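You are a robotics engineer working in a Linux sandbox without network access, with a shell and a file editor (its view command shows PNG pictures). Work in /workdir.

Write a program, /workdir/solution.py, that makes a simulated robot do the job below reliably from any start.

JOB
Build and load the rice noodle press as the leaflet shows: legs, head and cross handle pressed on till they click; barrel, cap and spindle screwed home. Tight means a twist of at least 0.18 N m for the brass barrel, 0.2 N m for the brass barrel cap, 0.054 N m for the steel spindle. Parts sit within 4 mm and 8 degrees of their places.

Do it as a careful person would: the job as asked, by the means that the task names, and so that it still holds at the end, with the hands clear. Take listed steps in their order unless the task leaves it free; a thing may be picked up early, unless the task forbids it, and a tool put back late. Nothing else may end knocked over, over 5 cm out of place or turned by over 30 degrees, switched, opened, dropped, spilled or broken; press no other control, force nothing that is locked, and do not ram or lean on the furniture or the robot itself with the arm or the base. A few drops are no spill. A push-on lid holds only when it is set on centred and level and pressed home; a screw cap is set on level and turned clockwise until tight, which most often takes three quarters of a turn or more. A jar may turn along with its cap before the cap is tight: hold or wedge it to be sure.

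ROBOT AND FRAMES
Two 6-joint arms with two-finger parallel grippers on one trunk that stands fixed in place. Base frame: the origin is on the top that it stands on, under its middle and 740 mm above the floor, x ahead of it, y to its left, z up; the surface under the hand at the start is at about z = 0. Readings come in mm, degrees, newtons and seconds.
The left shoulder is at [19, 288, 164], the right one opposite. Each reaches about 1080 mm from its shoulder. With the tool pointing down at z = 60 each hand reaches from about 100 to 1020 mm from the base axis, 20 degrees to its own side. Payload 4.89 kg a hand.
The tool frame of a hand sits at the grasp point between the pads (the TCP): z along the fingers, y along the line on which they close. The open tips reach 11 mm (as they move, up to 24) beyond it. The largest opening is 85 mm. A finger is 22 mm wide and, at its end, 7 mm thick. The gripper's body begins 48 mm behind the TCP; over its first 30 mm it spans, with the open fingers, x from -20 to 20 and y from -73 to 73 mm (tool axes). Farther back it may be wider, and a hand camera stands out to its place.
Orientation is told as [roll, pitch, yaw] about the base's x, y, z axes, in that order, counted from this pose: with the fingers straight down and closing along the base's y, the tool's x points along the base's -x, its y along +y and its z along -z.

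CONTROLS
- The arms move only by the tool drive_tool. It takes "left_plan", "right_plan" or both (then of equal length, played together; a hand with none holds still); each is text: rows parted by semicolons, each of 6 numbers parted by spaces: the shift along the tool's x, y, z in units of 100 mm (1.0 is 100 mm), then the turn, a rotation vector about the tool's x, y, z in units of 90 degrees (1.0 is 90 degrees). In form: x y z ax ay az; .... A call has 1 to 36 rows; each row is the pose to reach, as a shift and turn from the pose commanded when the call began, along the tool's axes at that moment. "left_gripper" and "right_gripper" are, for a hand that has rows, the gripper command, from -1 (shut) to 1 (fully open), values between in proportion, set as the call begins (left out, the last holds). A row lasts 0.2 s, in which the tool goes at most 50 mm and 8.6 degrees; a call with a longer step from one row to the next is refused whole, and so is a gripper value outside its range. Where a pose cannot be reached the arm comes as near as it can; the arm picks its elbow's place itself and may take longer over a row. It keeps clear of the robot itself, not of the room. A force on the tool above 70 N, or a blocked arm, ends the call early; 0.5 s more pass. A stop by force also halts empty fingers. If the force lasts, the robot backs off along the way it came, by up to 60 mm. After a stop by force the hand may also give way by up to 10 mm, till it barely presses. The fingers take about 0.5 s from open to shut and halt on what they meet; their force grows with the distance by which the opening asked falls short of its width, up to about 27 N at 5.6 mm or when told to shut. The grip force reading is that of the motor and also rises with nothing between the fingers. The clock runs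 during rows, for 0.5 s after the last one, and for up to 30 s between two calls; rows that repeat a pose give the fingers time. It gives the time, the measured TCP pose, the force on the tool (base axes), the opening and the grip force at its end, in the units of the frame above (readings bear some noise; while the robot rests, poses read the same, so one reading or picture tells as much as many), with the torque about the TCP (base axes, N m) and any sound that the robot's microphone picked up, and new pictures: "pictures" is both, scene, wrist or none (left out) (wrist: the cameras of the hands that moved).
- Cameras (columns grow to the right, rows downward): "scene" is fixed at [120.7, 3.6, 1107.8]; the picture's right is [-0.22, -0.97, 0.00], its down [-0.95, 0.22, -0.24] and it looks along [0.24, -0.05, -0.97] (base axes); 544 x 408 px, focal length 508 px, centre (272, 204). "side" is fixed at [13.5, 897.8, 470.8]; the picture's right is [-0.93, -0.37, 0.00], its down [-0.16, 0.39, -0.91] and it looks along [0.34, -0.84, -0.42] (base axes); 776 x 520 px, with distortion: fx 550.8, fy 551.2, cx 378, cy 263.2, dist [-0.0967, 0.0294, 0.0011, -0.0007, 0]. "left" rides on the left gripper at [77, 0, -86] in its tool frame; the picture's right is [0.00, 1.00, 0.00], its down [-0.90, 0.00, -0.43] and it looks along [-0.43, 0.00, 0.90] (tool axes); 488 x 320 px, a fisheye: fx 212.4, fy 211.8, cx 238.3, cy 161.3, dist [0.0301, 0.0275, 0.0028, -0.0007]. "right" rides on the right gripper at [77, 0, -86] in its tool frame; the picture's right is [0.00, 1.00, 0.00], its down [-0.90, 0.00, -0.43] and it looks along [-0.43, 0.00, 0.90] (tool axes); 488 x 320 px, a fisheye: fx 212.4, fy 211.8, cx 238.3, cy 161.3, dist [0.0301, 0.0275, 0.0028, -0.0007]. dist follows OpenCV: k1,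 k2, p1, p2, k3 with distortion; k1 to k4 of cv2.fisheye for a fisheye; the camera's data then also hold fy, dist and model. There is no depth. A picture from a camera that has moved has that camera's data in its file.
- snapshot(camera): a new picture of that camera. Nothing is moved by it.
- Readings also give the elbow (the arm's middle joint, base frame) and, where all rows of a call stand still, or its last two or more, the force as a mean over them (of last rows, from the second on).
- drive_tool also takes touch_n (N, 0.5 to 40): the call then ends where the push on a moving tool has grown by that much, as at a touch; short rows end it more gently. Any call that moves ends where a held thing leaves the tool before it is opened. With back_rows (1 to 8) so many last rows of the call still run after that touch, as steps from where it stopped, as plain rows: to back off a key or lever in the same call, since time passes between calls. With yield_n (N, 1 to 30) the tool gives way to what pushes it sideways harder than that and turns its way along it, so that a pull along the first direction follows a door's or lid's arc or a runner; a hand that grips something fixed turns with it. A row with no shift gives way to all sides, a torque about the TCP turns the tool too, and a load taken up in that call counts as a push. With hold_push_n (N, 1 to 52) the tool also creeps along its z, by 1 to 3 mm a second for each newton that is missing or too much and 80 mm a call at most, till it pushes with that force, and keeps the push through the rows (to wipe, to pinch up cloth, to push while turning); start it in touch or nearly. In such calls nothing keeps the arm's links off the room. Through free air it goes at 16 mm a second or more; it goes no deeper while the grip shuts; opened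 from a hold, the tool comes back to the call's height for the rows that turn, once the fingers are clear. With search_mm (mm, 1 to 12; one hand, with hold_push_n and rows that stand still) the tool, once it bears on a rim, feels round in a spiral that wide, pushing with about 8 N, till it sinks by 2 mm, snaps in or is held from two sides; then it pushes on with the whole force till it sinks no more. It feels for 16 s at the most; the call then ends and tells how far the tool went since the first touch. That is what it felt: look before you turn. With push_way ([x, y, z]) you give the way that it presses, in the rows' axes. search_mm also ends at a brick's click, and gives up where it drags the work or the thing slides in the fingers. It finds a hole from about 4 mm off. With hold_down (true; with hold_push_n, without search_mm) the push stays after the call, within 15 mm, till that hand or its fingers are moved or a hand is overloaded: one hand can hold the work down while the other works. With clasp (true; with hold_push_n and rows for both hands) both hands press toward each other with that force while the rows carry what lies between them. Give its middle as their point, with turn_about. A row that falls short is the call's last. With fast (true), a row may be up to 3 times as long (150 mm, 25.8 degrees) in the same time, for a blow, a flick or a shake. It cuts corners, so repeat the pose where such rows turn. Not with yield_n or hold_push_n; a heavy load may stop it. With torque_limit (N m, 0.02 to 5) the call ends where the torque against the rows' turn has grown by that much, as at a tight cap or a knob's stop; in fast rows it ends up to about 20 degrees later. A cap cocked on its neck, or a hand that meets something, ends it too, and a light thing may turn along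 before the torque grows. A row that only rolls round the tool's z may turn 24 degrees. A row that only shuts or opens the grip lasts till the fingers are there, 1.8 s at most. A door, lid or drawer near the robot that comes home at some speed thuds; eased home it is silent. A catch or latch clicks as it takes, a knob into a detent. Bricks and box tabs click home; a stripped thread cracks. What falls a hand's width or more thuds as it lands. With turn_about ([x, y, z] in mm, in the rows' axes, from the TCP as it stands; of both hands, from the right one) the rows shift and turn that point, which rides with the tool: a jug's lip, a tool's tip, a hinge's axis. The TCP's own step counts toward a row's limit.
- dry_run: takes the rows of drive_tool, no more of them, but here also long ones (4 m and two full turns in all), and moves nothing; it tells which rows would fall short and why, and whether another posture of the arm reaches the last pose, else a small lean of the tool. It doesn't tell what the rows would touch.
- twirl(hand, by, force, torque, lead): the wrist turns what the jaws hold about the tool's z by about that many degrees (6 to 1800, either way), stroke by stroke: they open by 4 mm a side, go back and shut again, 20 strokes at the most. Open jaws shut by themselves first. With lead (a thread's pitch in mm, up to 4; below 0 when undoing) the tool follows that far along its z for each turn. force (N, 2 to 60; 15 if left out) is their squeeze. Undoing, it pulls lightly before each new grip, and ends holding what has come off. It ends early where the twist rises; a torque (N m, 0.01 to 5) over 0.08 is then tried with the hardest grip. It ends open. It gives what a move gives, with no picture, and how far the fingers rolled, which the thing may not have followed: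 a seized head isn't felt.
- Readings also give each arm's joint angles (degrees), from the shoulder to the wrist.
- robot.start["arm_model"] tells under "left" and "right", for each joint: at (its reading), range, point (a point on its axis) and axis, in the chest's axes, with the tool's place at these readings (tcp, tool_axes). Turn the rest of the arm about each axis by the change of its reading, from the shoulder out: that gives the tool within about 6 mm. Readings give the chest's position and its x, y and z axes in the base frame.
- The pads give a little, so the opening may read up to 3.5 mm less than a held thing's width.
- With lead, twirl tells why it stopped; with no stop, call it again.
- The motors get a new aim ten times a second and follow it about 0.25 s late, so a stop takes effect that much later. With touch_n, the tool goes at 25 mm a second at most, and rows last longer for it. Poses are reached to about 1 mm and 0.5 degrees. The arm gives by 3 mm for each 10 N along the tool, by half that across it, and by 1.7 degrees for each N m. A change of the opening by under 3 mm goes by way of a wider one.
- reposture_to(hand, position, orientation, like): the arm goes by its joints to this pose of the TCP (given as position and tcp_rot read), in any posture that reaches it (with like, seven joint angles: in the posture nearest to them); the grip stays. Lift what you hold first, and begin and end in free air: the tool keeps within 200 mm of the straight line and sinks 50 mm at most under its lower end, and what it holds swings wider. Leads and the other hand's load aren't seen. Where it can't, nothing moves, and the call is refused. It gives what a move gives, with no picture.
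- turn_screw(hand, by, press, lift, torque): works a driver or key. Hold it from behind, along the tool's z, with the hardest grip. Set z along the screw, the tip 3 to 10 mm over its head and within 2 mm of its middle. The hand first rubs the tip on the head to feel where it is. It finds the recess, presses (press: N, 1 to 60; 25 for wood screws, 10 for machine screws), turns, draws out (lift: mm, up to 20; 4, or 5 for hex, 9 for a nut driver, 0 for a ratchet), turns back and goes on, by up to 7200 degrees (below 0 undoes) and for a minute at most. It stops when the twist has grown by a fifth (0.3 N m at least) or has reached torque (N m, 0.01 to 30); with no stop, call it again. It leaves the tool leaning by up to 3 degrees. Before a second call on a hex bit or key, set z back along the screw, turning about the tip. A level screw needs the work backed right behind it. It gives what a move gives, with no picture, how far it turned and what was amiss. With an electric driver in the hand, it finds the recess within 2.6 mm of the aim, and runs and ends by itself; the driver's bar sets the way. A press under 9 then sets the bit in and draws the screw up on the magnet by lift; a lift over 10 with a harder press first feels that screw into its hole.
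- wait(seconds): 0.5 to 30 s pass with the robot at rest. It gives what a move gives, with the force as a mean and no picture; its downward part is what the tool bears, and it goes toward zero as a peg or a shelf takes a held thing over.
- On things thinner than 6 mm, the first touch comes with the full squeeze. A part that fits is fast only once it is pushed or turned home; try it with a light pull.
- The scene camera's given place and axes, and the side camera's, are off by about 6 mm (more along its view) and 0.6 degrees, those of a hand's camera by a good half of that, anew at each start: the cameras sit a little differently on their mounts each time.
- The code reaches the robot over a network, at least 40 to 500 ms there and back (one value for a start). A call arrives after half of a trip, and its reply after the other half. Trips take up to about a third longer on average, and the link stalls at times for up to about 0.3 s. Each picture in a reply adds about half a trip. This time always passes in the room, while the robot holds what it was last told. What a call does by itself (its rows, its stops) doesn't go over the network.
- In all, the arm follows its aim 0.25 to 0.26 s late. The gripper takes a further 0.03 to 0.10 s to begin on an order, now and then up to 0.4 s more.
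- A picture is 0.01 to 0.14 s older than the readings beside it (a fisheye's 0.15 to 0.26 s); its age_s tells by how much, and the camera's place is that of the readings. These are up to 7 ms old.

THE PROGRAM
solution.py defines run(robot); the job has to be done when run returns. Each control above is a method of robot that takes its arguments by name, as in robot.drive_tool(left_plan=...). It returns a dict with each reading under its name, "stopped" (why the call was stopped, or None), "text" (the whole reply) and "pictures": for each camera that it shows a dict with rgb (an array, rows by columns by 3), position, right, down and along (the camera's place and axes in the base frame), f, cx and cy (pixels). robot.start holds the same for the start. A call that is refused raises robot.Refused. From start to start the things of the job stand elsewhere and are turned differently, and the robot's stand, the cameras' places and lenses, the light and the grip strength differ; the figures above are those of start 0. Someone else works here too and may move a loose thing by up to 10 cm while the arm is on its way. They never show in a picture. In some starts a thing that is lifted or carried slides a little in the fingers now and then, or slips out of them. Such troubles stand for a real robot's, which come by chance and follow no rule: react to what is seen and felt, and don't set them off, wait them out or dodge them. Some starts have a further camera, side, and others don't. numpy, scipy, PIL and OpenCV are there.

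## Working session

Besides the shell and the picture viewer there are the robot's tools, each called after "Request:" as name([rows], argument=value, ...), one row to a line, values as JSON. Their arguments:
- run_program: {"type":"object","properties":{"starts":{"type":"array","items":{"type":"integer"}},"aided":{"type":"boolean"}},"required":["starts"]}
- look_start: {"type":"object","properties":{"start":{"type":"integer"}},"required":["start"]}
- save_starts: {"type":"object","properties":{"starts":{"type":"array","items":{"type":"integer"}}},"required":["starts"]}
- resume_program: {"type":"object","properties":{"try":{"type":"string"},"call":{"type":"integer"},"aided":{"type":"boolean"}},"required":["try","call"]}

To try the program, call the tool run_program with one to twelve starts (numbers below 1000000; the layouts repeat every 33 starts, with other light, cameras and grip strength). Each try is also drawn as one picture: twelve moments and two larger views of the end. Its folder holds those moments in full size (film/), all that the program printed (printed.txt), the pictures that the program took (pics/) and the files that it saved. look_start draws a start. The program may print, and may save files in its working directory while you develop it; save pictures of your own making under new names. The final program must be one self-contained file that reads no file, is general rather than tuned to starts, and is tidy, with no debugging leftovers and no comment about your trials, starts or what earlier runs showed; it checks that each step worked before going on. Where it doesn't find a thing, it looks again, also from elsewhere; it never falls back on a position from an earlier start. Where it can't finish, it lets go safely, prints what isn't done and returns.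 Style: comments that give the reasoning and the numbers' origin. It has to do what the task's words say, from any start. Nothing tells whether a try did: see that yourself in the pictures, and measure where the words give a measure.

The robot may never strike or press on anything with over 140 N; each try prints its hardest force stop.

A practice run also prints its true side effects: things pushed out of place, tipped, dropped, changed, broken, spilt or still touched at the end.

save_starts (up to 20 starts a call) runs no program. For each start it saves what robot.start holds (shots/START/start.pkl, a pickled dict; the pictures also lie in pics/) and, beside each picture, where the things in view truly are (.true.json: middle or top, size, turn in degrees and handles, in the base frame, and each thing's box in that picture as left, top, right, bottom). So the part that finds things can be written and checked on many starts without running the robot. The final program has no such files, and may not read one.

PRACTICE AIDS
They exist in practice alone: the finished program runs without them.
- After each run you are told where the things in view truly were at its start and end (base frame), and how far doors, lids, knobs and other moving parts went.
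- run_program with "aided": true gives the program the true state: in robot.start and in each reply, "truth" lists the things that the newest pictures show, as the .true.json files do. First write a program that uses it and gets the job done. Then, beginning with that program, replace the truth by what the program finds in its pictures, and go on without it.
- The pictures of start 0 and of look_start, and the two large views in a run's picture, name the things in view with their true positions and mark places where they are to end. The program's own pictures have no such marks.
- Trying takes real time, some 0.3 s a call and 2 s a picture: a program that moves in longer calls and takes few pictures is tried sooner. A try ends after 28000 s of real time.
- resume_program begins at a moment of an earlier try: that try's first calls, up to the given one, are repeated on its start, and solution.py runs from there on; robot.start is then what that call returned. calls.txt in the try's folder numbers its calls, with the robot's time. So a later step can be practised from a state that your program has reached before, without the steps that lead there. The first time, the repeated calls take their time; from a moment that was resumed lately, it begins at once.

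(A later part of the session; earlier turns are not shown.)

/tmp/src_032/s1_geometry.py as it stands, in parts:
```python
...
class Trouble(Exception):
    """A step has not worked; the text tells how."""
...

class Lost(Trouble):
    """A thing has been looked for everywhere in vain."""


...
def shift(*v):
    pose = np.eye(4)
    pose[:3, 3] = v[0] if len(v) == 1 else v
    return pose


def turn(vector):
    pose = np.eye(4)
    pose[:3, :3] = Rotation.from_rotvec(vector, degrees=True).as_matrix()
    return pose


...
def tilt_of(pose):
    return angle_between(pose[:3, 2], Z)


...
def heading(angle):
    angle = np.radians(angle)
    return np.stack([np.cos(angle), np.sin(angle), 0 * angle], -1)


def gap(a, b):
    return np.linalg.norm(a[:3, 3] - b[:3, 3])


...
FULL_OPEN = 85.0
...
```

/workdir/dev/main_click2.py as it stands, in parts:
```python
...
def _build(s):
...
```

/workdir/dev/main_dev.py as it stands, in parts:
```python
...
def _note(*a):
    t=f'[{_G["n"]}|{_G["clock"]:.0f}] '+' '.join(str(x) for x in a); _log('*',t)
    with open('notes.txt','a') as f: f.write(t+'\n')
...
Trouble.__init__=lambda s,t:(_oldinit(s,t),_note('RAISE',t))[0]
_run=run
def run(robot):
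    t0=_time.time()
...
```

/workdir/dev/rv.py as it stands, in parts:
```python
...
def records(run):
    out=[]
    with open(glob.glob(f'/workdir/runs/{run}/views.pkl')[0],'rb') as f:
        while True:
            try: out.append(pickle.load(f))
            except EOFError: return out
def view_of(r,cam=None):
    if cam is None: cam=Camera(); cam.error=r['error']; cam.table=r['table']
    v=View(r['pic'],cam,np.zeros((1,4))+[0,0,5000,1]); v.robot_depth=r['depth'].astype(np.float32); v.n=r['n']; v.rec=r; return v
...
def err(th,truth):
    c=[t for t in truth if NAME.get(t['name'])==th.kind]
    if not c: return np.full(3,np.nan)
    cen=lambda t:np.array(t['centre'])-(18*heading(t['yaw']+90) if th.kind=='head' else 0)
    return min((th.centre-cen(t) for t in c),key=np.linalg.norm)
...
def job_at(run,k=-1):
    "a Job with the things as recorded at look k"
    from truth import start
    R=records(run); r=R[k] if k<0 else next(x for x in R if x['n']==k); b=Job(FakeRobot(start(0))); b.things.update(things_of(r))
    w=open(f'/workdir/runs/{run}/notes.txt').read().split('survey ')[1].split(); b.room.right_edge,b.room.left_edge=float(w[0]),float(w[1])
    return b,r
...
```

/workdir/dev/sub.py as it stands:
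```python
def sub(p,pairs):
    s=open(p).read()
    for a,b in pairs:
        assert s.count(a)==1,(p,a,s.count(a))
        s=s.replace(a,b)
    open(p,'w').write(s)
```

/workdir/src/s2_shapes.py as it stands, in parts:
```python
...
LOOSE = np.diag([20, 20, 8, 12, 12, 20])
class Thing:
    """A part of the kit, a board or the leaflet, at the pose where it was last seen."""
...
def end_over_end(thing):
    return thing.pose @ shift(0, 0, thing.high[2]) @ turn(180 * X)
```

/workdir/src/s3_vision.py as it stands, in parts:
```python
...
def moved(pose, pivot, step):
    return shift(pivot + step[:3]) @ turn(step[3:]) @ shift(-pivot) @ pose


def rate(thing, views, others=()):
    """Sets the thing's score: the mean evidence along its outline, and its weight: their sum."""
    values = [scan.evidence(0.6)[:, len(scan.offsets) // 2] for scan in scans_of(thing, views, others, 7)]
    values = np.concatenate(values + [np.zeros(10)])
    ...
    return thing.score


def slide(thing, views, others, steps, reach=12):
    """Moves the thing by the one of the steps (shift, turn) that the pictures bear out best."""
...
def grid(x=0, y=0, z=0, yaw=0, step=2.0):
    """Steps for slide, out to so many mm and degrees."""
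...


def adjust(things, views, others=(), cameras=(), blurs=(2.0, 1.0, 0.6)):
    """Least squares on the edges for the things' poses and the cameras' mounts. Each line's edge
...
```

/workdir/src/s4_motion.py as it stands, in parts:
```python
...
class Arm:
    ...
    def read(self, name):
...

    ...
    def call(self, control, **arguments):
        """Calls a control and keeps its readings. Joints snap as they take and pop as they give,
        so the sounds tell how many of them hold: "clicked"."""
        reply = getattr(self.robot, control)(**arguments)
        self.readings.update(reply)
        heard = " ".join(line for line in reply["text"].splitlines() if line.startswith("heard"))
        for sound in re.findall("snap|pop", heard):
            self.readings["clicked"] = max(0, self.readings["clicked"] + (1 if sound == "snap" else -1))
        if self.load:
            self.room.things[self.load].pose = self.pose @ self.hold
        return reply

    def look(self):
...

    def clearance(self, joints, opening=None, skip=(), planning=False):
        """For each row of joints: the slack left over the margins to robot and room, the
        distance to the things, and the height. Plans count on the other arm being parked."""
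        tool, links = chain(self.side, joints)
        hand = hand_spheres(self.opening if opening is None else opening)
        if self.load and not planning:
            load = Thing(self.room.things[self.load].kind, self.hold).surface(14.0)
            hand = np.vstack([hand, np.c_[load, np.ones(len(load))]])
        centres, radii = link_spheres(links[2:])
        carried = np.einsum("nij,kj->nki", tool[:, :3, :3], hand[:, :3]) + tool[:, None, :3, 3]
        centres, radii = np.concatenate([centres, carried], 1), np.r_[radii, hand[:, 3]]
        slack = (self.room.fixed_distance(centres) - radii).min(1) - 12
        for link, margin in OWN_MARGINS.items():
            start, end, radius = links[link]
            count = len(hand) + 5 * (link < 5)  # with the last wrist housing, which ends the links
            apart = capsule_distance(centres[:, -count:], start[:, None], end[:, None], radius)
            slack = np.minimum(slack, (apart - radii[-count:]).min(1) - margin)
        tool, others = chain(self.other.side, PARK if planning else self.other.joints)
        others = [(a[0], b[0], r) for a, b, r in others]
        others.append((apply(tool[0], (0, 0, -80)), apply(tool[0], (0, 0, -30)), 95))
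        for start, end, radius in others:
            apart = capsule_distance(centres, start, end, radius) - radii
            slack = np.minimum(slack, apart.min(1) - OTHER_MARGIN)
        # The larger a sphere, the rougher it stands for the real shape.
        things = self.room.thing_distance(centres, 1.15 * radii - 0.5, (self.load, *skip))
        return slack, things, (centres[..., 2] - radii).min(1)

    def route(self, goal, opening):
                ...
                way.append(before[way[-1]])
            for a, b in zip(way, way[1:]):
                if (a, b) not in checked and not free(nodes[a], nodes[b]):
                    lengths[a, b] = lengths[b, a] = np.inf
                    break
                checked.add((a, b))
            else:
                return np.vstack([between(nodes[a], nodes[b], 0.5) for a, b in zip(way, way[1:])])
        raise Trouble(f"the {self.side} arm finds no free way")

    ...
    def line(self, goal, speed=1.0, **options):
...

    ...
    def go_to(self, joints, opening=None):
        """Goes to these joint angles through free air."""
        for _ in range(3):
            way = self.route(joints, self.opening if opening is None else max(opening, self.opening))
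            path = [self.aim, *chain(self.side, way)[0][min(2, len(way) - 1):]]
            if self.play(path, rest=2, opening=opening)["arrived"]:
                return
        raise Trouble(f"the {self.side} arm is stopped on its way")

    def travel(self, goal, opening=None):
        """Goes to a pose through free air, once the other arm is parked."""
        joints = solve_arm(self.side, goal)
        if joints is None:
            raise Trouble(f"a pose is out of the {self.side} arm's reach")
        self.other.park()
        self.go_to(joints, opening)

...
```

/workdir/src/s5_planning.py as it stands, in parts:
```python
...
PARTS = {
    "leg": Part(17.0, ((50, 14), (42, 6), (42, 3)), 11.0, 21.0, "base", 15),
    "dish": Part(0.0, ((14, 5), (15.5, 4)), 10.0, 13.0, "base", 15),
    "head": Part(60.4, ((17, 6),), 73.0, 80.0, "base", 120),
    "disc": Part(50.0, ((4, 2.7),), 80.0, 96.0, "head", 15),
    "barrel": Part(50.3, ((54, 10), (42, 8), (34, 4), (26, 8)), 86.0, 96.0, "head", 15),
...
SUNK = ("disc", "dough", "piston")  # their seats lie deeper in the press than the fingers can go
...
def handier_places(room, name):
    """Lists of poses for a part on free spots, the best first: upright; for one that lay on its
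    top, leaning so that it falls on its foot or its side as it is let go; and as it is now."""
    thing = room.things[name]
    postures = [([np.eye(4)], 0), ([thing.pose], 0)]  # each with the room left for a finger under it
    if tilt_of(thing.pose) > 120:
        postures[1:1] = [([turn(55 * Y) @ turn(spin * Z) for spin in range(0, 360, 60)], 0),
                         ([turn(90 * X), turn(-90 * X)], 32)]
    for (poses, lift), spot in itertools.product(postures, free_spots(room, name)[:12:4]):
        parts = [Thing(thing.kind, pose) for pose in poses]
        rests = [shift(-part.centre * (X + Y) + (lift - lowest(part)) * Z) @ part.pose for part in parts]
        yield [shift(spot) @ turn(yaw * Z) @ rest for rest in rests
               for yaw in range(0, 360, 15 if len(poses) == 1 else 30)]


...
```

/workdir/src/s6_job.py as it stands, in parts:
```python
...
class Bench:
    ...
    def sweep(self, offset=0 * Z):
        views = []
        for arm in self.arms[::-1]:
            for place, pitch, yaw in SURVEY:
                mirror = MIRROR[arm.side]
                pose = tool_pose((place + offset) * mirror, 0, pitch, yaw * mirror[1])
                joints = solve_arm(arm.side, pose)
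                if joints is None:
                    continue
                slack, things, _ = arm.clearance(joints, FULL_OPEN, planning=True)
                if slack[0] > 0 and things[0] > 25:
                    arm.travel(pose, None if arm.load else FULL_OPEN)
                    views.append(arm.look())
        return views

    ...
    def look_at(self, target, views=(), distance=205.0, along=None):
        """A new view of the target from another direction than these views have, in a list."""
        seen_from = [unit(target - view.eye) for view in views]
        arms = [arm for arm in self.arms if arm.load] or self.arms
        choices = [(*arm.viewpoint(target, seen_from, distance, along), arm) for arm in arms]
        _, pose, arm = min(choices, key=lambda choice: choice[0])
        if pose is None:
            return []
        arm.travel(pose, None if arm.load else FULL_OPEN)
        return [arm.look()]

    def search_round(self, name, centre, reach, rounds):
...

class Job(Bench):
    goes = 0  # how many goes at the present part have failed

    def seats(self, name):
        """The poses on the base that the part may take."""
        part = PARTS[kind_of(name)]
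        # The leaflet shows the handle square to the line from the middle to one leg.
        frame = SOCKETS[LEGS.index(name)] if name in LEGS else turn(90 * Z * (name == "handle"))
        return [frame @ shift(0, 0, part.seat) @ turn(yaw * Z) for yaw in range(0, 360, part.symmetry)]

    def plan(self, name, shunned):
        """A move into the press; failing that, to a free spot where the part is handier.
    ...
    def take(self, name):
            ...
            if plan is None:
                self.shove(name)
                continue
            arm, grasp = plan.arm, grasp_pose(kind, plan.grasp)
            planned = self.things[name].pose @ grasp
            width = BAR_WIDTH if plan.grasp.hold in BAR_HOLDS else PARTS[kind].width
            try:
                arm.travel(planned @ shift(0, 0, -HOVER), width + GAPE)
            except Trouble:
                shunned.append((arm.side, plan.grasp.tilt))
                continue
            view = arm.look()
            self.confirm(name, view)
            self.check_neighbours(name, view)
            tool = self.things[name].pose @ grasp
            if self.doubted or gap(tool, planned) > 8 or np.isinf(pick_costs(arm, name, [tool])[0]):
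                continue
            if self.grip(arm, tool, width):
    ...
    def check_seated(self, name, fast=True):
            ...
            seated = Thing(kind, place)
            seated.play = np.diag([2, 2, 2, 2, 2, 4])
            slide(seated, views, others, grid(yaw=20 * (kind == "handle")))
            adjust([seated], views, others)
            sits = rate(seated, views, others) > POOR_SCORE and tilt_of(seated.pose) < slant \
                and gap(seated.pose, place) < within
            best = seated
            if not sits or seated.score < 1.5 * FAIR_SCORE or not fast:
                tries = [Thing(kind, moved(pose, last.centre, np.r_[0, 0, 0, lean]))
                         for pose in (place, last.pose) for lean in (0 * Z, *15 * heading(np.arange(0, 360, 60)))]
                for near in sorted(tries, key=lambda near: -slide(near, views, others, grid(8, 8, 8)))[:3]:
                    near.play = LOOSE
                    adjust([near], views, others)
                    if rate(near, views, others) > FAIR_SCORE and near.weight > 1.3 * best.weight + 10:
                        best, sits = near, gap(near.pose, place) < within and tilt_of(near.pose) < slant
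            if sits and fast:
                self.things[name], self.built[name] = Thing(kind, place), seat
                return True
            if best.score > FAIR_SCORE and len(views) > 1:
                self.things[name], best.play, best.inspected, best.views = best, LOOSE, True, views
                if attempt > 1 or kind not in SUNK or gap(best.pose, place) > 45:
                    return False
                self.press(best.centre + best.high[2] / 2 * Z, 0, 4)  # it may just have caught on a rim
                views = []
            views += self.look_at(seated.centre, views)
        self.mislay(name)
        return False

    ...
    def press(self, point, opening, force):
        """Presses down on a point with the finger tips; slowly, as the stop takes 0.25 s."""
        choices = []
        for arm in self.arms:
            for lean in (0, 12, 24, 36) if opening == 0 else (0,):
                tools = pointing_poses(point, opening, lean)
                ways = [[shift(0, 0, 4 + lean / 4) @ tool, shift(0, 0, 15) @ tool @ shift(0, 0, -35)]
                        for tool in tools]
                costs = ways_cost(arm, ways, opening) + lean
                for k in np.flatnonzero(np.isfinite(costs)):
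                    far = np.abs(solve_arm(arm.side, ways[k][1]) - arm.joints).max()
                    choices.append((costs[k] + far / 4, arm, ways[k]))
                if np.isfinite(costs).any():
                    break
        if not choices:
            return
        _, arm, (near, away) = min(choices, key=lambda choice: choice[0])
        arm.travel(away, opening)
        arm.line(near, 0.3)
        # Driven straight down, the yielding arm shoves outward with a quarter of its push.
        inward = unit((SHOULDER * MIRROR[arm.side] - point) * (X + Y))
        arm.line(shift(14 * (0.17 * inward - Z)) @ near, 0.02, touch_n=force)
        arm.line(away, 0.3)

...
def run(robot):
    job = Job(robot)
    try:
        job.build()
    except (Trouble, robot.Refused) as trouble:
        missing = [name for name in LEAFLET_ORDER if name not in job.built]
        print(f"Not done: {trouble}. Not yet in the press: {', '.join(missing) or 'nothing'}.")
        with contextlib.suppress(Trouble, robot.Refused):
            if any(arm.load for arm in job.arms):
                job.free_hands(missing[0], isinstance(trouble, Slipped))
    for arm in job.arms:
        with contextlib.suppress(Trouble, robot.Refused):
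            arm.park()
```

View /tmp/a.png

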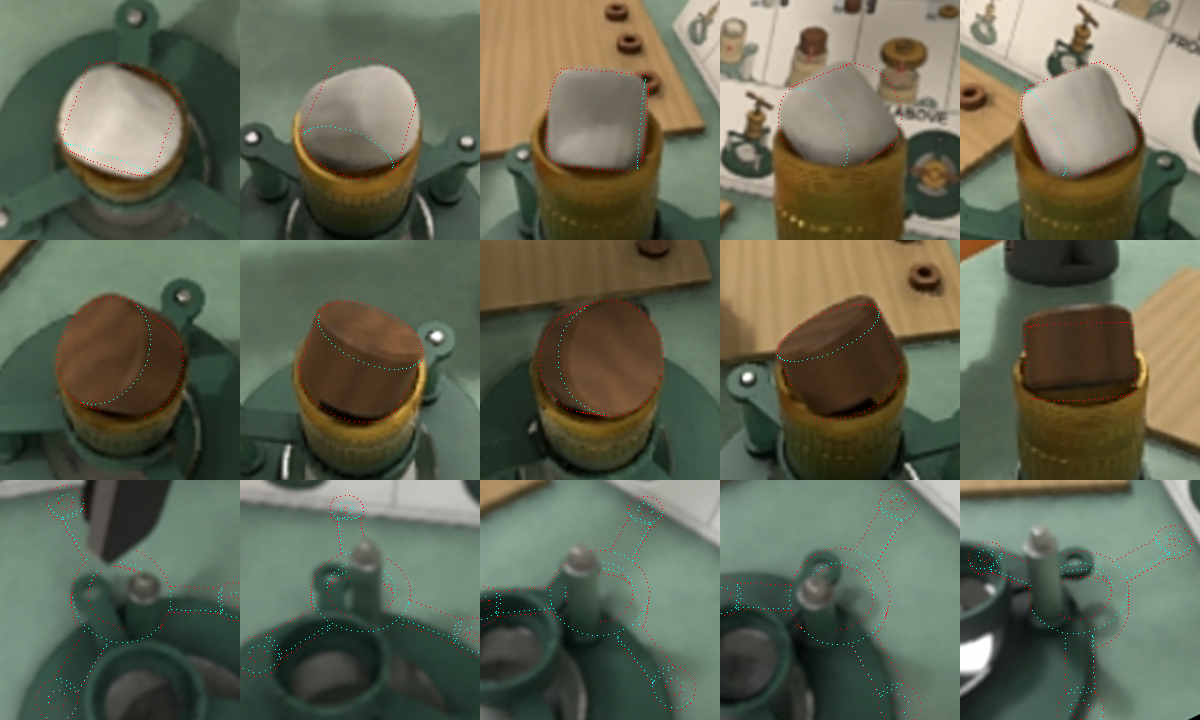

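```bash
cd /workdir; cat > /tmp/e.py <<'E'
exec(open('/workdir/dev/sub.py').read())
sub('src/s1_geometry.py',[('''class Lost(Trouble):''','''class Blocked(Trouble):
    """An arm doesn't get to where it was sent."""


class Lost(Trouble):''')])
sub('src/s4_motion.py',[('raise Trouble(f"the {self.side} arm finds no free way")','raise Blocked(f"the {self.side} arm finds no free way")'),
('raise Trouble(f"the {self.side} arm is stopped on its way")','raise Blocked(f"the {self.side} arm is stopped on its way")'),
('''raise Trouble(f"a pose is out of''','''raise Blocked(f"a pose is out of'''),
('''            if slack[0] > 0 and things[0] > 25 and not hidden \\''','''            if slack[0] > 8 and things[0] > 25 and not hidden \\'''),
('''    def clearance(self, joints''','''    def look_from(self, pose):
        """A view from the pose, or from as near to it as the arm gets."""
        with contextlib.suppress(Blocked):
            self.travel(pose, None if self.load else FULL_OPEN)
        return self.look()

    def clearance(self, joints''')])
sub('src/s5_planning.py',[('([turn(90 * X), turn(-90 * X)], 32)]','([turn(100 * X), turn(-100 * X)], 50)]')])
sub('src/s6_job.py',[('''                    arm.travel(pose, None if arm.load else FULL_OPEN)
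                    views.append(arm.look())
''','''                    views.append(arm.look_from(pose))
'''),
('''        if pose is None:
            return []
        arm.travel(pose, None if arm.load else FULL_OPEN)
        return [arm.look()]
''','''        return [] if pose is None else [arm.look_from(pose)]
'''),
('''            except Trouble:
                shunned''','''            except Blocked:
                shunned'''),
('''                tries = [Thing(kind, moved(pose, last.centre, np.r_[0, 0, 0, lean]))
                         for pose in (place, last.pose) for lean in (0 * Z, *15 * heading(np.arange(0, 360, 60)))]
''','''                tries = [Thing(kind, pose) for pose in caught_poses(last, place)]
'''),
('''                if attempt > 1 or kind not in SUNK or gap(best.pose, place) > 45:
''','''                if attempt > 1 or kind not in SUNK or gap(best.pose, place) > 45 or tilt_of(best.pose) > 22:
'''),
('''class Job(Bench):
''','''def caught_poses(thing, place):
    """The poses, other than its place, in which a part that was let go may rest on the press."""
    poses = [moved(pose, thing.centre, np.r_[0, 0, 0, lean]) for pose in (place, thing.pose)
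             for lean in (0 * Z, *15 * heading(np.arange(0, 360, 60)))]
    if thing.kind in SUNK:  # wedged aslant in its mate's mouth
        poses += [shift(*place[:2, 3], PARTS[thing.kind].rim + 5) @ turn(45 * way) @ shift(-thing.high / 2 * Z)
                  for way in heading(np.arange(0, 360, 30))]
    if thing.kind == "head":  # between the legs, on the dish's rim
        poses += [shift(x, y, -45) @ place @ turn(yaw * Z)
                  for yaw in range(20, 101, 10) for x in (-16, 0, 16) for y in (-16, 0, 16)]
    return poses


class Job(Bench):
''')])
E
python3 /tmp/e.py; cat > /tmp/t.py <<'E'
exec(open('/workdir/dev/rv.py').read())
for run,lo,hi,name in (('033_start23',316,327,'dough'),('033_start32',316,327,'piston'),('033_start19',145,156,'head')):
    R=[r for r in records(run) if lo<r['n']<=hi]; truth=[t for r in R for t in r['truth']]
    b,r=job_at(run,R[-1]['n']); th=b.things; kind=name
    others=[t for n,t in th.items() if n!=name]; place=th['base'].pose@b.seats(name)[0]
    for m in (1,2,3):
        views=[view_of(r) for r in R[:m]]; t0=time.time()
        tries=[Thing(kind,p) for p in caught_poses(th[name],place)]; best=None
        for near in sorted(tries, key=lambda near: -slide(near, views, others, grid(8, 8, 8)))[:3]:
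            near.play=LOOSE; adjust([near],views,others); rate(near,views,others)
            if best is None or near.weight>best.weight: best=near
        print(run,m,err(best,truth),round(tilt_of(best.pose)),'%.2f %.0f'%(best.score,best.weight),'%.1fs'%(time.time()-t0))
    th[name]=best
    p,inp=b.plan(name,[]); print(p and (p.arm.side,p.grasp,p.cost,inp))
for run,k,name in (('033_start21',721,'handle'),):
    b,r=job_at(run,k); t0=time.time()
    t=b.things[name]
    if tilt_of(t.pose)<90: t.pose=end_over_end(t)
    p,inp=b.plan(name,[]); print(run,p.arm.side,p.grasp,p.cost,inp,tilt_of(p.place),p.place[:3,3],time.time()-t0)
E
python3 /tmp/t.py
```

```text
033_start23 1 [ 0.9 -0.1  0.8] 41 1.27 127 0.5s
033_start23 2 [ 1.  -0.1 -0.3] 46 1.17 261 1.1s
033_start23 3 [1.2 0.  0.4] 47 1.27 392 1.6s
('left', Grasp(hold=(26, 5), azimuth=270, tilt=15, flip=0), 47.62686277494613, True)
033_start32 1 [ 0.1 -0.5 -1. ] 37 1.11 108 0.6s
033_start32 2 [ 0.1 -0.8 -1.1] 37 1.02 215 1.4s
033_start32 3 [ 0.1 -0.6 -1.3] 37 1.00 321 1.6s
('left', Grasp(hold=(20, 6), azimuth=300, tilt=15, flip=0), 37.97338431864239, True)
033_start19 1 [-0.2 -0.4  0.1] 1 0.27 99 4.5s
033_start19 2 [-0.1 -0.3 -1.1] 1 0.21 149 9.4s
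033_start19 3 [-0.3 -0.3 -0.7] 1 0.19 204 13.1s
('left', Grasp(hold=(17, 6), azimuth=270, tilt=0, flip=0), 2.457057861777675, True)
033_start21 right Grasp(hold=(-30, 4), azimuth=0, tilt=90, flip=0) 80.53611053763137 False 99.99999999997979 [ 363.8 -193.3   75.4] 24.10229754447937
```

```bash
cd /workdir; cat > /tmp/e.py <<'E'
exec(open('/workdir/dev/sub.py').read())
sub('src/s6_job.py',[('''    if thing.kind == "head":  # between the legs, on the dish's rim
        poses += [shift(x, y, -45) @ place @ turn(yaw * Z)
                  for yaw in range(20, 101, 10) for x in (-16, 0, 16) for y in (-16, 0, 16)]
''',''),
('''        arm.travel(away, opening)
        arm.line(near, 0.3)
''','''        try:
            arm.travel(away, opening)
        except Blocked:
            return
        arm.line(near, 0.3)
'''),
('except (Trouble, robot.Refused) as trouble:','except Exception as trouble:  # whatever it is, the hands are to be left empty and clear'),
('''        with contextlib.suppress(Trouble, robot.Refused):
            if any''','''        with contextlib.suppress(Trouble):
            if any'''),
('''        with contextlib.suppress(Trouble, robot.Refused):
            arm.park''','''        with contextlib.suppress(Trouble):
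            arm.park''')])
sub('src/s4_motion.py',[('''        reply = getattr(self.robot, control)(**arguments)
''','''        try:
            reply = getattr(self.robot, control)(**arguments)
        except self.robot.Refused as refusal:
            raise Blocked(f"a call is refused ({refusal})") from refusal
''')])
sub('dev/main_dev.py',[('''_run=run
''','''_build=Job.build
def _b(s):
    try: _build(s); _note('DONE clicked',s.readings['clicked'])
    except Trouble: raise
    except Exception: _note('CRASH',_tb.format_exc()[-1500:]); raise
Job.build=_b
_run=run
''')])
E
python3 /tmp/e.py; dev/build.sh dev/main_dev.py; python3 dev/lint.py; python3 dev/survey_test.py 033_start31 033_start19
```

```text
2186 solution.py
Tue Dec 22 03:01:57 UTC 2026
undefined angle top
undefined spoke top
undefined y top
undefined socket top
undefined way top
undefined holder top
undefined name top
undefined post top
attr? normals
attr? share
attr? solids
attr? count
attr? goes
attr? border
attr? bevel
attr? back
033_start31 65s doubted set() head [ 0.6 -0.8 -0.6] s0.47 t0
033_start19 56s doubted set() leg 1 [-0.1  0.2 -0. ] s0.50 t0; head [-0.2 -1.5 -0.7] s0.45 t0
```

Request:
run_program(starts=[38,48,51,52,54,56,59,64,65,44,53,60], aided=true)

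```text
start 38: the program ran to its end; ended at 1050 s after 498 calls; force stops 0; side effects: none; picture: runs/034_start38/film.png
truly, at the start (base frame, mm): noodle press base middle [337.0, 11.0, 11.0], turned -94.0 degrees; noodle dish middle [224.0, 236.0, 19.0], turned 142.0 degrees; pierced brass disc middle [237.0, -189.0, 23.0], turned -81.0 degrees; rice dough roll middle [214.0, -425.0, 17.0], turned -106.0 degrees; wooden piston middle [421.0, -152.0, 25.0], turned -24.0 degrees; steel leg middle [451.0, 382.0, 50.0], turned -89.0 degrees; steel leg middle [452.0, 312.0, 50.0], turned -89.0 degrees; steel leg middle [454.0, 242.0, 50.0], turned -89.0 degrees; three-armed press head middle [233.0, 459.0, 24.0], turned 118.0 degrees; brass barrel middle [507.0, -281.0, 34.0], turned 115.0 degrees; brass barrel cap middle [345.0, -428.0, 11.0], turned 103.0 degrees; steel spindle middle [147.0, -149.0, 32.0], turned 80.0 degrees; cross handle middle [344.0, -318.0, 27.0], turned -81.0 degrees; noodle press leaflet middle [648.0, 19.0, 133.0], turned -88.0 degrees; press barrel board middle [340.0, -263.0, 17.0], turned -81.0 degrees; press frame board middle [362.0, 330.0, 12.0], turned -89.0 degrees
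truly, at the end (base frame, mm): noodle press base middle [336.0, 12.0, 11.0], turned -95.0 degrees; noodle dish middle [336.0, 13.0, 19.0], turned -163.0 degrees; pierced brass disc middle [336.0, 12.0, 83.0], turned -84.0 degrees; rice dough roll middle [335.0, 14.0, 103.0], turned -110.0 degrees; wooden piston middle [335.0, 12.0, 133.0], turned -16.0 degrees; steel leg middle [295.0, -48.0, 47.0], turned -117.0 degrees; steel leg middle [305.0, 77.0, 47.0], turned -119.0 degrees; steel leg middle [408.0, 6.0, 47.0], turned -107.0 degrees; three-armed press head middle [326.0, -3.0, 85.0], turned 145.0 degrees; brass barrel middle [336.0, 12.0, 120.0], turned 121.0 degrees; brass barrel cap middle [336.0, 12.0, 156.0], turned -167.0 degrees; steel spindle middle [336.0, 12.0, 179.0], turned 30.0 degrees; cross handle middle [336.0, 12.0, 209.0], turned -94.0 degrees

start 48: the program ran to its end; ended at 1125 s after 580 calls; force stops 0; side effects: none; picture: runs/034_start48/film.png
truly, at the start (base frame, mm): noodle press base middle [341.0, -86.0, 11.0], turned -87.0 degrees; noodle dish middle [154.0, 188.0, 16.0], turned 46.0 degrees; pierced brass disc middle [238.0, -250.0, 23.0], turned -90.0 degrees; rice dough roll middle [402.0, -490.0, 17.0], turned -179.0 degrees; wooden piston middle [229.0, -354.0, 25.0], turned 101.0 degrees; steel leg middle [400.0, 257.0, 50.0], turned -87.0 degrees; steel leg middle [404.0, 187.0, 50.0], turned -87.0 degrees; steel leg middle [408.0, 117.0, 50.0], turned -87.0 degrees; three-armed press head middle [532.0, 252.0, 12.0], turned -94.0 degrees; brass barrel middle [391.0, -263.0, 46.0], turned -11.0 degrees; brass barrel cap middle [250.0, -513.0, 11.0], turned 85.0 degrees; steel spindle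 middle [387.0, -424.0, 44.0], turned 79.0 degrees; cross handle middle [323.0, -395.0, 27.0], turned -90.0 degrees; press barrel board middle [328.0, -340.0, 17.0], turned -90.0 degrees; noodle press leaflet middle [644.0, -159.0, 133.0], turned -87.0 degrees; press frame board middle [313.0, 202.0, 12.0], turned -87.0 degrees
truly, at the end (base frame, mm): noodle press base middle [341.0, -86.0, 11.0], turned -88.0 degrees; noodle dish middle [341.0, -85.0, 19.0], turned 106.0 degrees; pierced brass disc middle [342.0, -86.0, 83.0], turned -84.0 degrees; rice dough roll middle [343.0, -83.0, 103.0], turned -144.0 degrees; wooden piston middle [343.0, -86.0, 133.0], turned 107.0 degrees; steel leg middle [308.0, -150.0, 47.0], turned -120.0 degrees; steel leg middle [303.0, -25.0, 47.0], turned -104.0 degrees; steel leg middle [413.0, -83.0, 47.0], turned -102.0 degrees; three-armed press head middle [359.0, -85.0, 85.0], turned -88.0 degrees; brass barrel middle [341.0, -86.0, 120.0], turned -26.0 degrees; brass barrel cap middle [341.0, -86.0, 156.0], turned 76.0 degrees; steel spindle middle [341.0, -86.0, 179.0], turned 117.0 degrees; cross handle middle [341.0, -86.0, 209.0], turned -151.0 degrees

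start 51: the program ran to its end; ended at 936 s after 506 calls; force stops 0; side effects: none; picture: runs/034_start51/film.png
truly, at the start (base frame, mm): noodle press base middle [333.0, 42.0, 11.0], turned -89.0 degrees; noodle dish middle [238.0, 245.0, 21.0], turned 13.0 degrees; pierced brass disc middle [238.0, -150.0, 23.0], turned -90.0 degrees; rice dough roll middle [154.0, 1.0, 17.0], turned 112.0 degrees; wooden piston middle [212.0, -239.0, 25.0], turned 85.0 degrees; steel leg middle [446.0, 373.0, 50.0], turned -89.0 degrees; steel leg middle [447.0, 303.0, 50.0], turned -89.0 degrees; steel leg middle [448.0, 233.0, 50.0], turned -89.0 degrees; three-armed press head middle [272.0, 419.0, 24.0], turned 82.0 degrees; brass barrel middle [401.0, -442.0, 25.0], turned -3.0 degrees; brass barrel cap middle [448.0, -182.0, 23.0], turned -131.0 degrees; steel spindle middle [161.0, -190.0, 32.0], turned -17.0 degrees; cross handle middle [323.0, -295.0, 27.0], turned -90.0 degrees; noodle press leaflet middle [650.0, 24.0, 133.0], turned -92.0 degrees; press frame board middle [357.0, 322.0, 12.0], turned -89.0 degrees; press barrel board middle [328.0, -240.0, 17.0], turned -90.0 degrees
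truly, at the end (base frame, mm): noodle press base middle [333.0, 42.0, 11.0], turned -89.0 degrees; noodle dish middle [333.0, 41.0, 19.0], turned -12.0 degrees; pierced brass disc middle [332.0, 42.0, 83.0], turned -93.0 degrees; rice dough roll middle [335.0, 41.0, 103.0], turned 84.0 degrees; wooden piston middle [333.0, 42.0, 133.0], turned 79.0 degrees; steel leg middle [405.0, 44.0, 47.0], turned -118.0 degrees; steel leg middle [298.0, -21.0, 47.0], turned -127.0 degrees; steel leg middle [295.0, 104.0, 47.0], turned -103.0 degrees; three-armed press head middle [323.0, 58.0, 85.0], turned 31.0 degrees; brass barrel middle [333.0, 42.0, 120.0], turned -91.0 degrees; brass barrel cap middle [333.0, 42.0, 156.0], turned -137.0 degrees; steel spindle middle [333.0, 42.0, 179.0], turned -16.0 degrees; cross handle middle [333.0, 42.0, 209.0], turned -88.0 degrees

start 52: the program ran to its end; ended at 1250 s after 608 calls; force stops 0; side effects: none; picture: runs/034_start52/film.png
truly, at the start (base frame, mm): noodle press base middle [265.0, 75.0, 11.0], turned -78.0 degrees; noodle dish middle [227.0, 291.0, 21.0], turned -91.0 degrees; pierced brass disc middle [199.0, -92.0, 23.0], turned -91.0 degrees; rice dough roll middle [96.0, -68.0, 17.0], turned -15.0 degrees; wooden piston middle [446.0, -186.0, 13.0], turned 71.0 degrees; steel leg middle [376.0, 429.0, 50.0], turned -91.0 degrees; steel leg middle [374.0, 359.0, 50.0], turned -91.0 degrees; steel leg middle [372.0, 289.0, 50.0], turned -91.0 degrees; three-armed press head middle [286.0, 537.0, 24.0], turned -13.0 degrees; brass barrel middle [259.0, -351.0, 34.0], turned -134.0 degrees; brass barrel cap middle [270.0, -126.0, 23.0], turned 179.0 degrees; steel spindle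 middle [122.0, -289.0, 32.0], turned 9.0 degrees; cross handle middle [282.0, -238.0, 27.0], turned -91.0 degrees; noodle press leaflet middle [558.0, 147.0, 133.0], turned -88.0 degrees; press barrel board middle [288.0, -183.0, 17.0], turned -91.0 degrees
truly, at the end (base frame, mm): noodle press base middle [264.0, 75.0, 11.0], turned -78.0 degrees; noodle dish middle [263.0, 75.0, 19.0], turned -139.0 degrees; pierced brass disc middle [263.0, 76.0, 83.0], turned -80.0 degrees; rice dough roll middle [261.0, 76.0, 103.0], turned 88.0 degrees; wooden piston middle [263.0, 75.0, 133.0], turned 80.0 degrees; steel leg middle [241.0, 7.0, 47.0], turned -146.0 degrees; steel leg middle [216.0, 129.0, 47.0], turned -126.0 degrees; steel leg middle [334.0, 89.0, 47.0], turned -109.0 degrees; three-armed press head middle [281.0, 78.0, 85.0], turned -79.0 degrees; brass barrel middle [264.0, 75.0, 120.0], turned -151.0 degrees; brass barrel cap middle [264.0, 75.0, 156.0], turned 175.0 degrees; steel spindle middle [264.0, 75.0, 179.0], turned -64.0 degrees; cross handle middle [264.0, 75.0, 209.0], turned -144.0 degrees
truly, parts that move: brown carton right wall turns from 90 (shut) to 0 (open) degrees: 2 at the start, 2 to 2 on the way, 2 at the end

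start 54: the program ran to its end; ended at 1248 s after 550 calls; force stops 0; side effects: none; picture: runs/034_start54/film.png
truly, at the start (base frame, mm): noodle press base middle [347.0, 27.0, 11.0], turned -99.0 degrees; noodle dish middle [273.0, 211.0, 21.0], turned -86.0 degrees; pierced brass disc middle [234.0, -177.0, 23.0], turned -90.0 degrees; rice dough roll middle [167.0, -337.0, 17.0], turned 31.0 degrees; wooden piston middle [172.0, -256.0, 13.0], turned 145.0 degrees; steel leg middle [431.0, 374.0, 50.0], turned -86.0 degrees; steel leg middle [435.0, 304.0, 50.0], turned -86.0 degrees; steel leg middle [439.0, 235.0, 50.0], turned -86.0 degrees; three-armed press head middle [236.0, 425.0, 24.0], turned 54.0 degrees; brass barrel middle [408.0, -249.0, 46.0], turned 13.0 degrees; brass barrel cap middle [324.0, -182.0, 23.0], turned -90.0 degrees; steel spindle middle [483.0, -138.0, 32.0], turned 176.0 degrees; cross handle middle [319.0, -322.0, 27.0], turned -90.0 degrees; noodle press leaflet middle [646.0, 31.0, 133.0], turned -88.0 degrees; press barrel board middle [324.0, -267.0, 17.0], turned -90.0 degrees; press frame board middle [344.0, 319.0, 12.0], turned -86.0 degrees
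truly, at the end (base frame, mm): noodle press base middle [347.0, 27.0, 11.0], turned -99.0 degrees; noodle dish middle [347.0, 25.0, 19.0], turned -95.0 degrees; pierced brass disc middle [346.0, 27.0, 83.0], turned -88.0 degrees; rice dough roll middle [349.0, 28.0, 103.0], turned -131.0 degrees; wooden piston middle [346.0, 26.0, 133.0], turned 152.0 degrees; steel leg middle [418.0, 15.0, 47.0], turned -112.0 degrees; steel leg middle [301.0, -29.0, 47.0], turned -116.0 degrees; steel leg middle [321.0, 94.0, 47.0], turned -96.0 degrees; three-armed press head middle [341.0, 44.0, 85.0], turned 20.0 degrees; brass barrel middle [347.0, 27.0, 120.0], turned 16.0 degrees; brass barrel cap middle [347.0, 27.0, 156.0], turned -100.0 degrees; steel spindle middle [347.0, 27.0, 179.0], turned -177.0 degrees; cross handle middle [347.0, 27.0, 209.0], turned -97.0 degrees

start 56: the program ran to its end; ended at 980 s after 534 calls; force stops 0; side effects: none; picture: runs/034_start56/film.png
truly, at the start (base frame, mm): noodle press base middle [342.0, 34.0, 11.0], turned -93.0 degrees; noodle dish middle [194.0, 281.0, 19.0], turned 154.0 degrees; pierced brass disc middle [247.0, -161.0, 23.0], turned -85.0 degrees; rice dough roll middle [186.0, -185.0, 17.0], turned 79.0 degrees; wooden piston middle [206.0, -266.0, 21.0], turned -34.0 degrees; steel leg middle [425.0, 374.0, 50.0], turned -91.0 degrees; steel leg middle [424.0, 304.0, 50.0], turned -91.0 degrees; steel leg middle [423.0, 234.0, 50.0], turned -91.0 degrees; three-armed press head middle [295.0, 448.0, 24.0], turned -76.0 degrees; brass barrel middle [392.0, -152.0, 46.0], turned -56.0 degrees; brass barrel cap middle [415.0, -358.0, 23.0], turned -75.0 degrees; steel spindle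 middle [460.0, -223.0, 44.0], turned 173.0 degrees; cross handle middle [344.0, -299.0, 27.0], turned -85.0 degrees; noodle press leaflet middle [584.0, 143.0, 133.0], turned -90.0 degrees; press frame board middle [334.0, 325.0, 12.0], turned -91.0 degrees; press barrel board middle [345.0, -244.0, 17.0], turned -85.0 degrees
truly, at the end (base frame, mm): noodle press base middle [342.0, 34.0, 11.0], turned -93.0 degrees; noodle dish middle [343.0, 35.0, 19.0], turned -172.0 degrees; pierced brass disc middle [342.0, 33.0, 83.0], turned -83.0 degrees; rice dough roll middle [344.0, 37.0, 103.0], turned 70.0 degrees; wooden piston middle [343.0, 35.0, 133.0], turned -23.0 degrees; steel leg middle [303.0, -26.0, 47.0], turned -122.0 degrees; steel leg middle [310.0, 98.0, 47.0], turned -119.0 degrees; steel leg middle [414.0, 30.0, 47.0], turned -102.0 degrees; three-armed press head middle [360.0, 33.0, 85.0], turned -93.0 degrees; brass barrel middle [342.0, 34.0, 120.0], turned -54.0 degrees; brass barrel cap middle [342.0, 34.0, 156.0], turned -38.0 degrees; steel spindle middle [342.0, 34.0, 179.0], turned -163.0 degrees; cross handle middle [342.0, 34.0, 209.0], turned -97.0 degrees

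start 59: the program ran to its end; ended at 1045 s after 545 calls; force stops 0; side effects: none; picture: runs/034_start59/film.png
truly, at the start (base frame, mm): noodle press base middle [329.0, 28.0, 11.0], turned -91.0 degrees; noodle dish middle [243.0, 195.0, 21.0], turned 174.0 degrees; pierced brass disc middle [242.0, -128.0, 23.0], turned -90.0 degrees; rice dough roll middle [502.0, -216.0, 18.0], turned -86.0 degrees; wooden piston middle [263.0, -408.0, 13.0], turned -156.0 degrees; steel leg middle [414.0, 349.0, 50.0], turned -88.0 degrees; steel leg middle [416.0, 279.0, 50.0], turned -88.0 degrees; steel leg middle [419.0, 209.0, 50.0], turned -88.0 degrees; three-armed press head middle [236.0, 413.0, 24.0], turned 63.0 degrees; brass barrel middle [138.0, -98.0, 34.0], turned 126.0 degrees; brass barrel cap middle [332.0, -133.0, 23.0], turned -90.0 degrees; steel spindle middle [246.0, -187.0, 44.0], turned -74.0 degrees; cross handle middle [327.0, -273.0, 27.0], turned -90.0 degrees; noodle press leaflet middle [615.0, 81.0, 133.0], turned -87.0 degrees; press frame board middle [325.0, 296.0, 12.0], turned -88.0 degrees; press barrel board middle [332.0, -218.0, 17.0], turned -90.0 degrees
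truly, at the end (base frame, mm): noodle press base middle [328.0, 29.0, 11.0], turned -91.0 degrees; noodle dish middle [327.0, 29.0, 19.0], turned 159.0 degrees; pierced brass disc middle [328.0, 30.0, 83.0], turned -91.0 degrees; rice dough roll middle [325.0, 29.0, 103.0], turned 99.0 degrees; steel leg middle [291.0, -33.0, 47.0], turned -135.0 degrees; steel leg middle [293.0, 92.0, 47.0], turned -105.0 degrees; steel leg middle [400.0, 28.0, 47.0], turned -102.0 degrees; three-armed press head middle [319.0, 45.0, 85.0], turned 29.0 degrees; brass barrel middle [328.0, 29.0, 120.0], turned 125.0 degrees; brass barrel cap middle [328.0, 29.0, 156.0], turned -102.0 degrees; steel spindle middle [328.0, 29.0, 179.0], turned -38.0 degrees; cross handle middle [328.0, 29.0, 209.0], turned -90.0 degrees

start 64: the program ran to its end; ended at 993 s after 504 calls; force stops 0; side effects: none; picture: runs/034_start64/film.png
truly, at the start (base frame, mm): noodle press base middle [296.0, 67.0, 11.0], turned -94.0 degrees; noodle dish middle [491.0, 368.0, 9.0], turned -149.0 degrees; pierced brass disc middle [186.0, -125.0, 23.0], turned -84.0 degrees; rice dough roll middle [399.0, -313.0, 29.0], turned 162.0 degrees; wooden piston middle [186.0, -378.0, 13.0], turned -50.0 degrees; steel leg middle [395.0, 397.0, 50.0], turned -94.0 degrees; steel leg middle [390.0, 327.0, 50.0], turned -94.0 degrees; steel leg middle [386.0, 257.0, 50.0], turned -94.0 degrees; three-armed press head middle [279.0, 487.0, 24.0], turned 156.0 degrees; brass barrel middle [92.0, -70.0, 34.0], turned 158.0 degrees; brass barrel cap middle [319.0, -138.0, 23.0], turned -33.0 degrees; steel spindle middle [409.0, -73.0, 32.0], turned 103.0 degrees; cross handle middle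 [285.0, -261.0, 27.0], turned -84.0 degrees; noodle press leaflet middle [597.0, 2.0, 133.0], turned -95.0 degrees; press barrel board middle [285.0, -206.0, 17.0], turned -84.0 degrees; press frame board middle [302.0, 353.0, 12.0], turned -94.0 degrees
truly, at the end (base frame, mm): noodle press base middle [295.0, 67.0, 11.0], turned -95.0 degrees; noodle dish middle [294.0, 68.0, 19.0], turned 163.0 degrees; pierced brass disc middle [294.0, 68.0, 83.0], turned -84.0 degrees; rice dough roll middle [296.0, 66.0, 103.0], turned -157.0 degrees; wooden piston middle [296.0, 67.0, 133.0], turned -53.0 degrees; steel leg middle [255.0, 8.0, 47.0], turned -138.0 degrees; steel leg middle [265.0, 133.0, 47.0], turned -110.0 degrees; steel leg middle [367.0, 62.0, 47.0], turned -93.0 degrees; three-armed press head middle [285.0, 53.0, 85.0], turned 145.0 degrees; brass barrel middle [295.0, 67.0, 120.0], turned -29.0 degrees; brass barrel cap middle [295.0, 67.0, 156.0], turned -35.0 degrees; steel spindle middle [295.0, 67.0, 179.0], turned 113.0 degrees; cross handle middle [295.0, 67.0, 209.0], turned -94.0 degrees

start 65: the program ran to its end; ended at 1041 s after 506 calls; force stops 0; side effects: none; picture: runs/034_start65/film.png
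truly, at the start (base frame, mm): noodle press base middle [313.0, 22.0, 11.0], turned -84.0 degrees; noodle dish middle [181.0, 219.0, 16.0], turned -179.0 degrees; pierced brass disc middle [238.0, -150.0, 23.0], turned -90.0 degrees; rice dough roll middle [195.0, -408.0, 17.0], turned 86.0 degrees; wooden piston middle [299.0, -171.0, 25.0], turned 176.0 degrees; steel leg middle [428.0, 355.0, 50.0], turned -92.0 degrees; steel leg middle [425.0, 285.0, 50.0], turned -92.0 degrees; steel leg middle [423.0, 215.0, 50.0], turned -92.0 degrees; three-armed press head middle [234.0, 430.0, 24.0], turned 177.0 degrees; brass barrel middle [149.0, -85.0, 34.0], turned 113.0 degrees; brass barrel cap middle [417.0, -361.0, 23.0], turned 56.0 degrees; steel spindle middle [472.0, -289.0, 32.0], turned -134.0 degrees; cross handle middle [323.0, -295.0, 27.0], turned -90.0 degrees; noodle press leaflet middle [623.0, 72.0, 133.0], turned -89.0 degrees; press frame board middle [336.0, 308.0, 12.0], turned -92.0 degrees; press barrel board middle [328.0, -240.0, 17.0], turned -90.0 degrees
truly, at the end (base frame, mm): noodle press base middle [313.0, 22.0, 11.0], turned -84.0 degrees; noodle dish middle [314.0, 24.0, 19.0], turned -144.0 degrees; pierced brass disc middle [313.0, 22.0, 83.0], turned -89.0 degrees; rice dough roll middle [313.0, 24.0, 103.0], turned -46.0 degrees; wooden piston middle [314.0, 23.0, 133.0], turned -178.0 degrees; steel leg middle [284.0, -44.0, 47.0], turned -122.0 degrees; steel leg middle [271.0, 80.0, 47.0], turned -110.0 degrees; steel leg middle [385.0, 30.0, 47.0], turned -93.0 degrees; three-armed press head middle [306.0, 6.0, 85.0], turned 155.0 degrees; brass barrel middle [313.0, 22.0, 120.0], turned 101.0 degrees; brass barrel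 cap middle [313.0, 22.0, 156.0], turned 105.0 degrees; steel spindle middle [313.0, 22.0, 179.0], turned -98.0 degrees; cross handle middle [313.0, 22.0, 209.0], turned -87.0 degrees

start 44: the program ran to its end; ended at 1114 s after 599 calls; force stops 0; side effects: none; picture: runs/034_start44/film.png
truly, at the start (base frame, mm): noodle press base middle [324.0, -144.0, 11.0], turned -87.0 degrees; noodle dish middle [180.0, 48.0, 15.0], turned 21.0 degrees; pierced brass disc middle [238.0, -300.0, 23.0], turned -90.0 degrees; rice dough roll middle [174.0, -406.0, 18.0], turned -85.0 degrees; wooden piston middle [257.0, -513.0, 25.0], turned -126.0 degrees; steel leg middle [416.0, 224.0, 50.0], turned -84.0 degrees; steel leg middle [423.0, 154.0, 50.0], turned -84.0 degrees; steel leg middle [430.0, 85.0, 50.0], turned -84.0 degrees; three-armed press head middle [199.0, 246.0, 25.0], turned -28.0 degrees; brass barrel middle [446.0, -371.0, 46.0], turned -146.0 degrees; brass barrel cap middle [155.0, -314.0, 11.0], turned -99.0 degrees; steel spindle middle [449.0, -285.0, 44.0], turned -156.0 degrees; cross handle middle [323.0, -445.0, 27.0], turned -90.0 degrees; noodle press leaflet middle [611.0, -121.0, 133.0], turned -90.0 degrees; press barrel board middle [328.0, -390.0, 17.0], turned -90.0 degrees; press frame board middle [331.0, 165.0, 12.0], turned -84.0 degrees
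truly, at the end (base frame, mm): noodle press base middle [324.0, -144.0, 11.0], turned -87.0 degrees; noodle dish middle [324.0, -143.0, 19.0], turned 37.0 degrees; pierced brass disc middle [324.0, -143.0, 83.0], turned -91.0 degrees; rice dough roll middle [321.0, -144.0, 103.0], turned -100.0 degrees; wooden piston middle [323.0, -143.0, 133.0], turned -126.0 degrees; steel leg middle [291.0, -208.0, 47.0], turned -119.0 degrees; steel leg middle [284.0, -84.0, 47.0], turned -102.0 degrees; steel leg middle [396.0, -140.0, 47.0], turned -81.0 degrees; three-armed press head middle [342.0, -143.0, 85.0], turned -87.0 degrees; brass barrel middle [324.0, -144.0, 120.0], turned -104.0 degrees; brass barrel cap middle [324.0, -144.0, 156.0], turned 64.0 degrees; steel spindle middle [324.0, -144.0, 179.0], turned -138.0 degrees; cross handle middle [324.0, -144.0, 209.0], turned -30.0 degrees

start 53: the program ran to its end; ended at 2088 s after 1170 calls; force stops 0; side effects: none; picture: runs/034_start53/film.png
truly, at the start (base frame, mm): noodle press base middle [306.0, 35.0, 11.0], turned -85.0 degrees; noodle dish middle [531.0, 394.0, 9.0], turned 169.0 degrees; pierced brass disc middle [256.0, -147.0, 23.0], turned -92.0 degrees; rice dough roll middle [497.0, -257.0, 17.0], turned 24.0 degrees; wooden piston middle [212.0, -361.0, 25.0], turned 118.0 degrees; steel leg middle [437.0, 373.0, 50.0], turned -99.0 degrees; steel leg middle [426.0, 304.0, 50.0], turned -99.0 degrees; steel leg middle [415.0, 235.0, 50.0], turned -99.0 degrees; three-armed press head middle [254.0, 381.0, 24.0], turned -71.0 degrees; brass barrel middle [411.0, -249.0, 46.0], turned 141.0 degrees; brass barrel cap middle [146.0, -126.0, 11.0], turned 113.0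 degrees; steel spindle middle [499.0, -372.0, 10.0], turned -133.0 degrees; cross handle middle [335.0, -295.0, 27.0], turned -92.0 degrees; noodle press leaflet middle [620.0, 61.0, 133.0], turned -88.0 degrees; press barrel board middle [342.0, -241.0, 17.0], turned -92.0 degrees; press frame board middle [340.0, 338.0, 12.0], turned -99.0 degrees
truly, at the end (base frame, mm): noodle press base middle [305.0, 34.0, 11.0], turned -86.0 degrees; noodle dish middle [304.0, 33.0, 19.0], turned 144.0 degrees; pierced brass disc middle [305.0, 34.0, 83.0], turned -90.0 degrees; rice dough roll middle [303.0, 36.0, 103.0], turned 26.0 degrees; wooden piston middle [305.0, 33.0, 133.0], turned 123.0 degrees; steel leg middle [274.0, -31.0, 47.0], turned -146.0 degrees; steel leg middle [264.0, 94.0, 47.0], turned -115.0 degrees; steel leg middle [377.0, 40.0, 47.0], turned -114.0 degrees; three-armed press head middle [323.0, 35.0, 85.0], turned -86.0 degrees; brass barrel middle [305.0, 34.0, 120.0], turned -117.0 degrees; brass barrel cap middle [306.0, 34.0, 156.0], turned 138.0 degrees; steel spindle middle [499.0, -372.0, 10.0], turned -133.0 degrees; cross handle middle [335.0, -295.0, 27.0], turned -92.0 degrees
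Not done: the cap would not go into its place. Not yet in the press: cap, spindle, handle.

start 60: the program ran to its end; ended at 928 s after 490 calls; force stops 0; side effects: none; picture: runs/034_start60/film.png
truly, at the start (base frame, mm): noodle press base middle [283.0, 37.0, 11.0], turned -90.0 degrees; noodle dish middle [275.0, 219.0, 21.0], turned -111.0 degrees; pierced brass disc middle [238.0, -150.0, 23.0], turned -90.0 degrees; rice dough roll middle [324.0, -148.0, 29.0], turned -49.0 degrees; wooden piston middle [271.0, -233.0, 25.0], turned -110.0 degrees; steel leg middle [395.0, 369.0, 50.0], turned -85.0 degrees; steel leg middle [401.0, 299.0, 50.0], turned -85.0 degrees; steel leg middle [407.0, 229.0, 50.0], turned -85.0 degrees; three-armed press head middle [319.0, 486.0, 20.0], turned -20.0 degrees; brass barrel middle [435.0, -203.0, 46.0], turned 127.0 degrees; brass barrel cap middle [510.0, -293.0, 11.0], turned 58.0 degrees; steel spindle middle [172.0, -311.0, 32.0], turned 40.0 degrees; cross handle middle [323.0, -295.0, 27.0], turned -90.0 degrees; noodle press leaflet middle [608.0, 82.0, 133.0], turned -88.0 degrees; press barrel board middle [328.0, -240.0, 17.0], turned -90.0 degrees; press frame board middle [309.0, 311.0, 12.0], turned -85.0 degrees
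truly, at the end (base frame, mm): noodle press base middle [282.0, 37.0, 11.0], turned -91.0 degrees; noodle dish middle [281.0, 38.0, 19.0], turned -125.0 degrees; pierced brass disc middle [283.0, 37.0, 83.0], turned -91.0 degrees; rice dough roll middle [282.0, 37.0, 103.0], turned -31.0 degrees; wooden piston middle [281.0, 38.0, 133.0], turned -75.0 degrees; steel leg middle [246.0, -25.0, 47.0], turned -125.0 degrees; steel leg middle [247.0, 100.0, 47.0], turned -106.0 degrees; steel leg middle [354.0, 37.0, 47.0], turned -103.0 degrees; three-armed press head middle [300.0, 37.0, 85.0], turned -91.0 degrees; brass barrel middle [282.0, 37.0, 120.0], turned 103.0 degrees; brass barrel cap middle [282.0, 37.0, 156.0], turned 60.0 degrees; steel spindle middle [282.0, 37.0, 179.0], turned 38.0 degrees; cross handle middle [282.0, 37.0, 209.0], turned -91.0 degrees
truly, parts that move: brown carton right wall turns from 90 (shut) to 0 (open) degrees: 2 at the start, 2 to 2 on the way, 2 at the end
```

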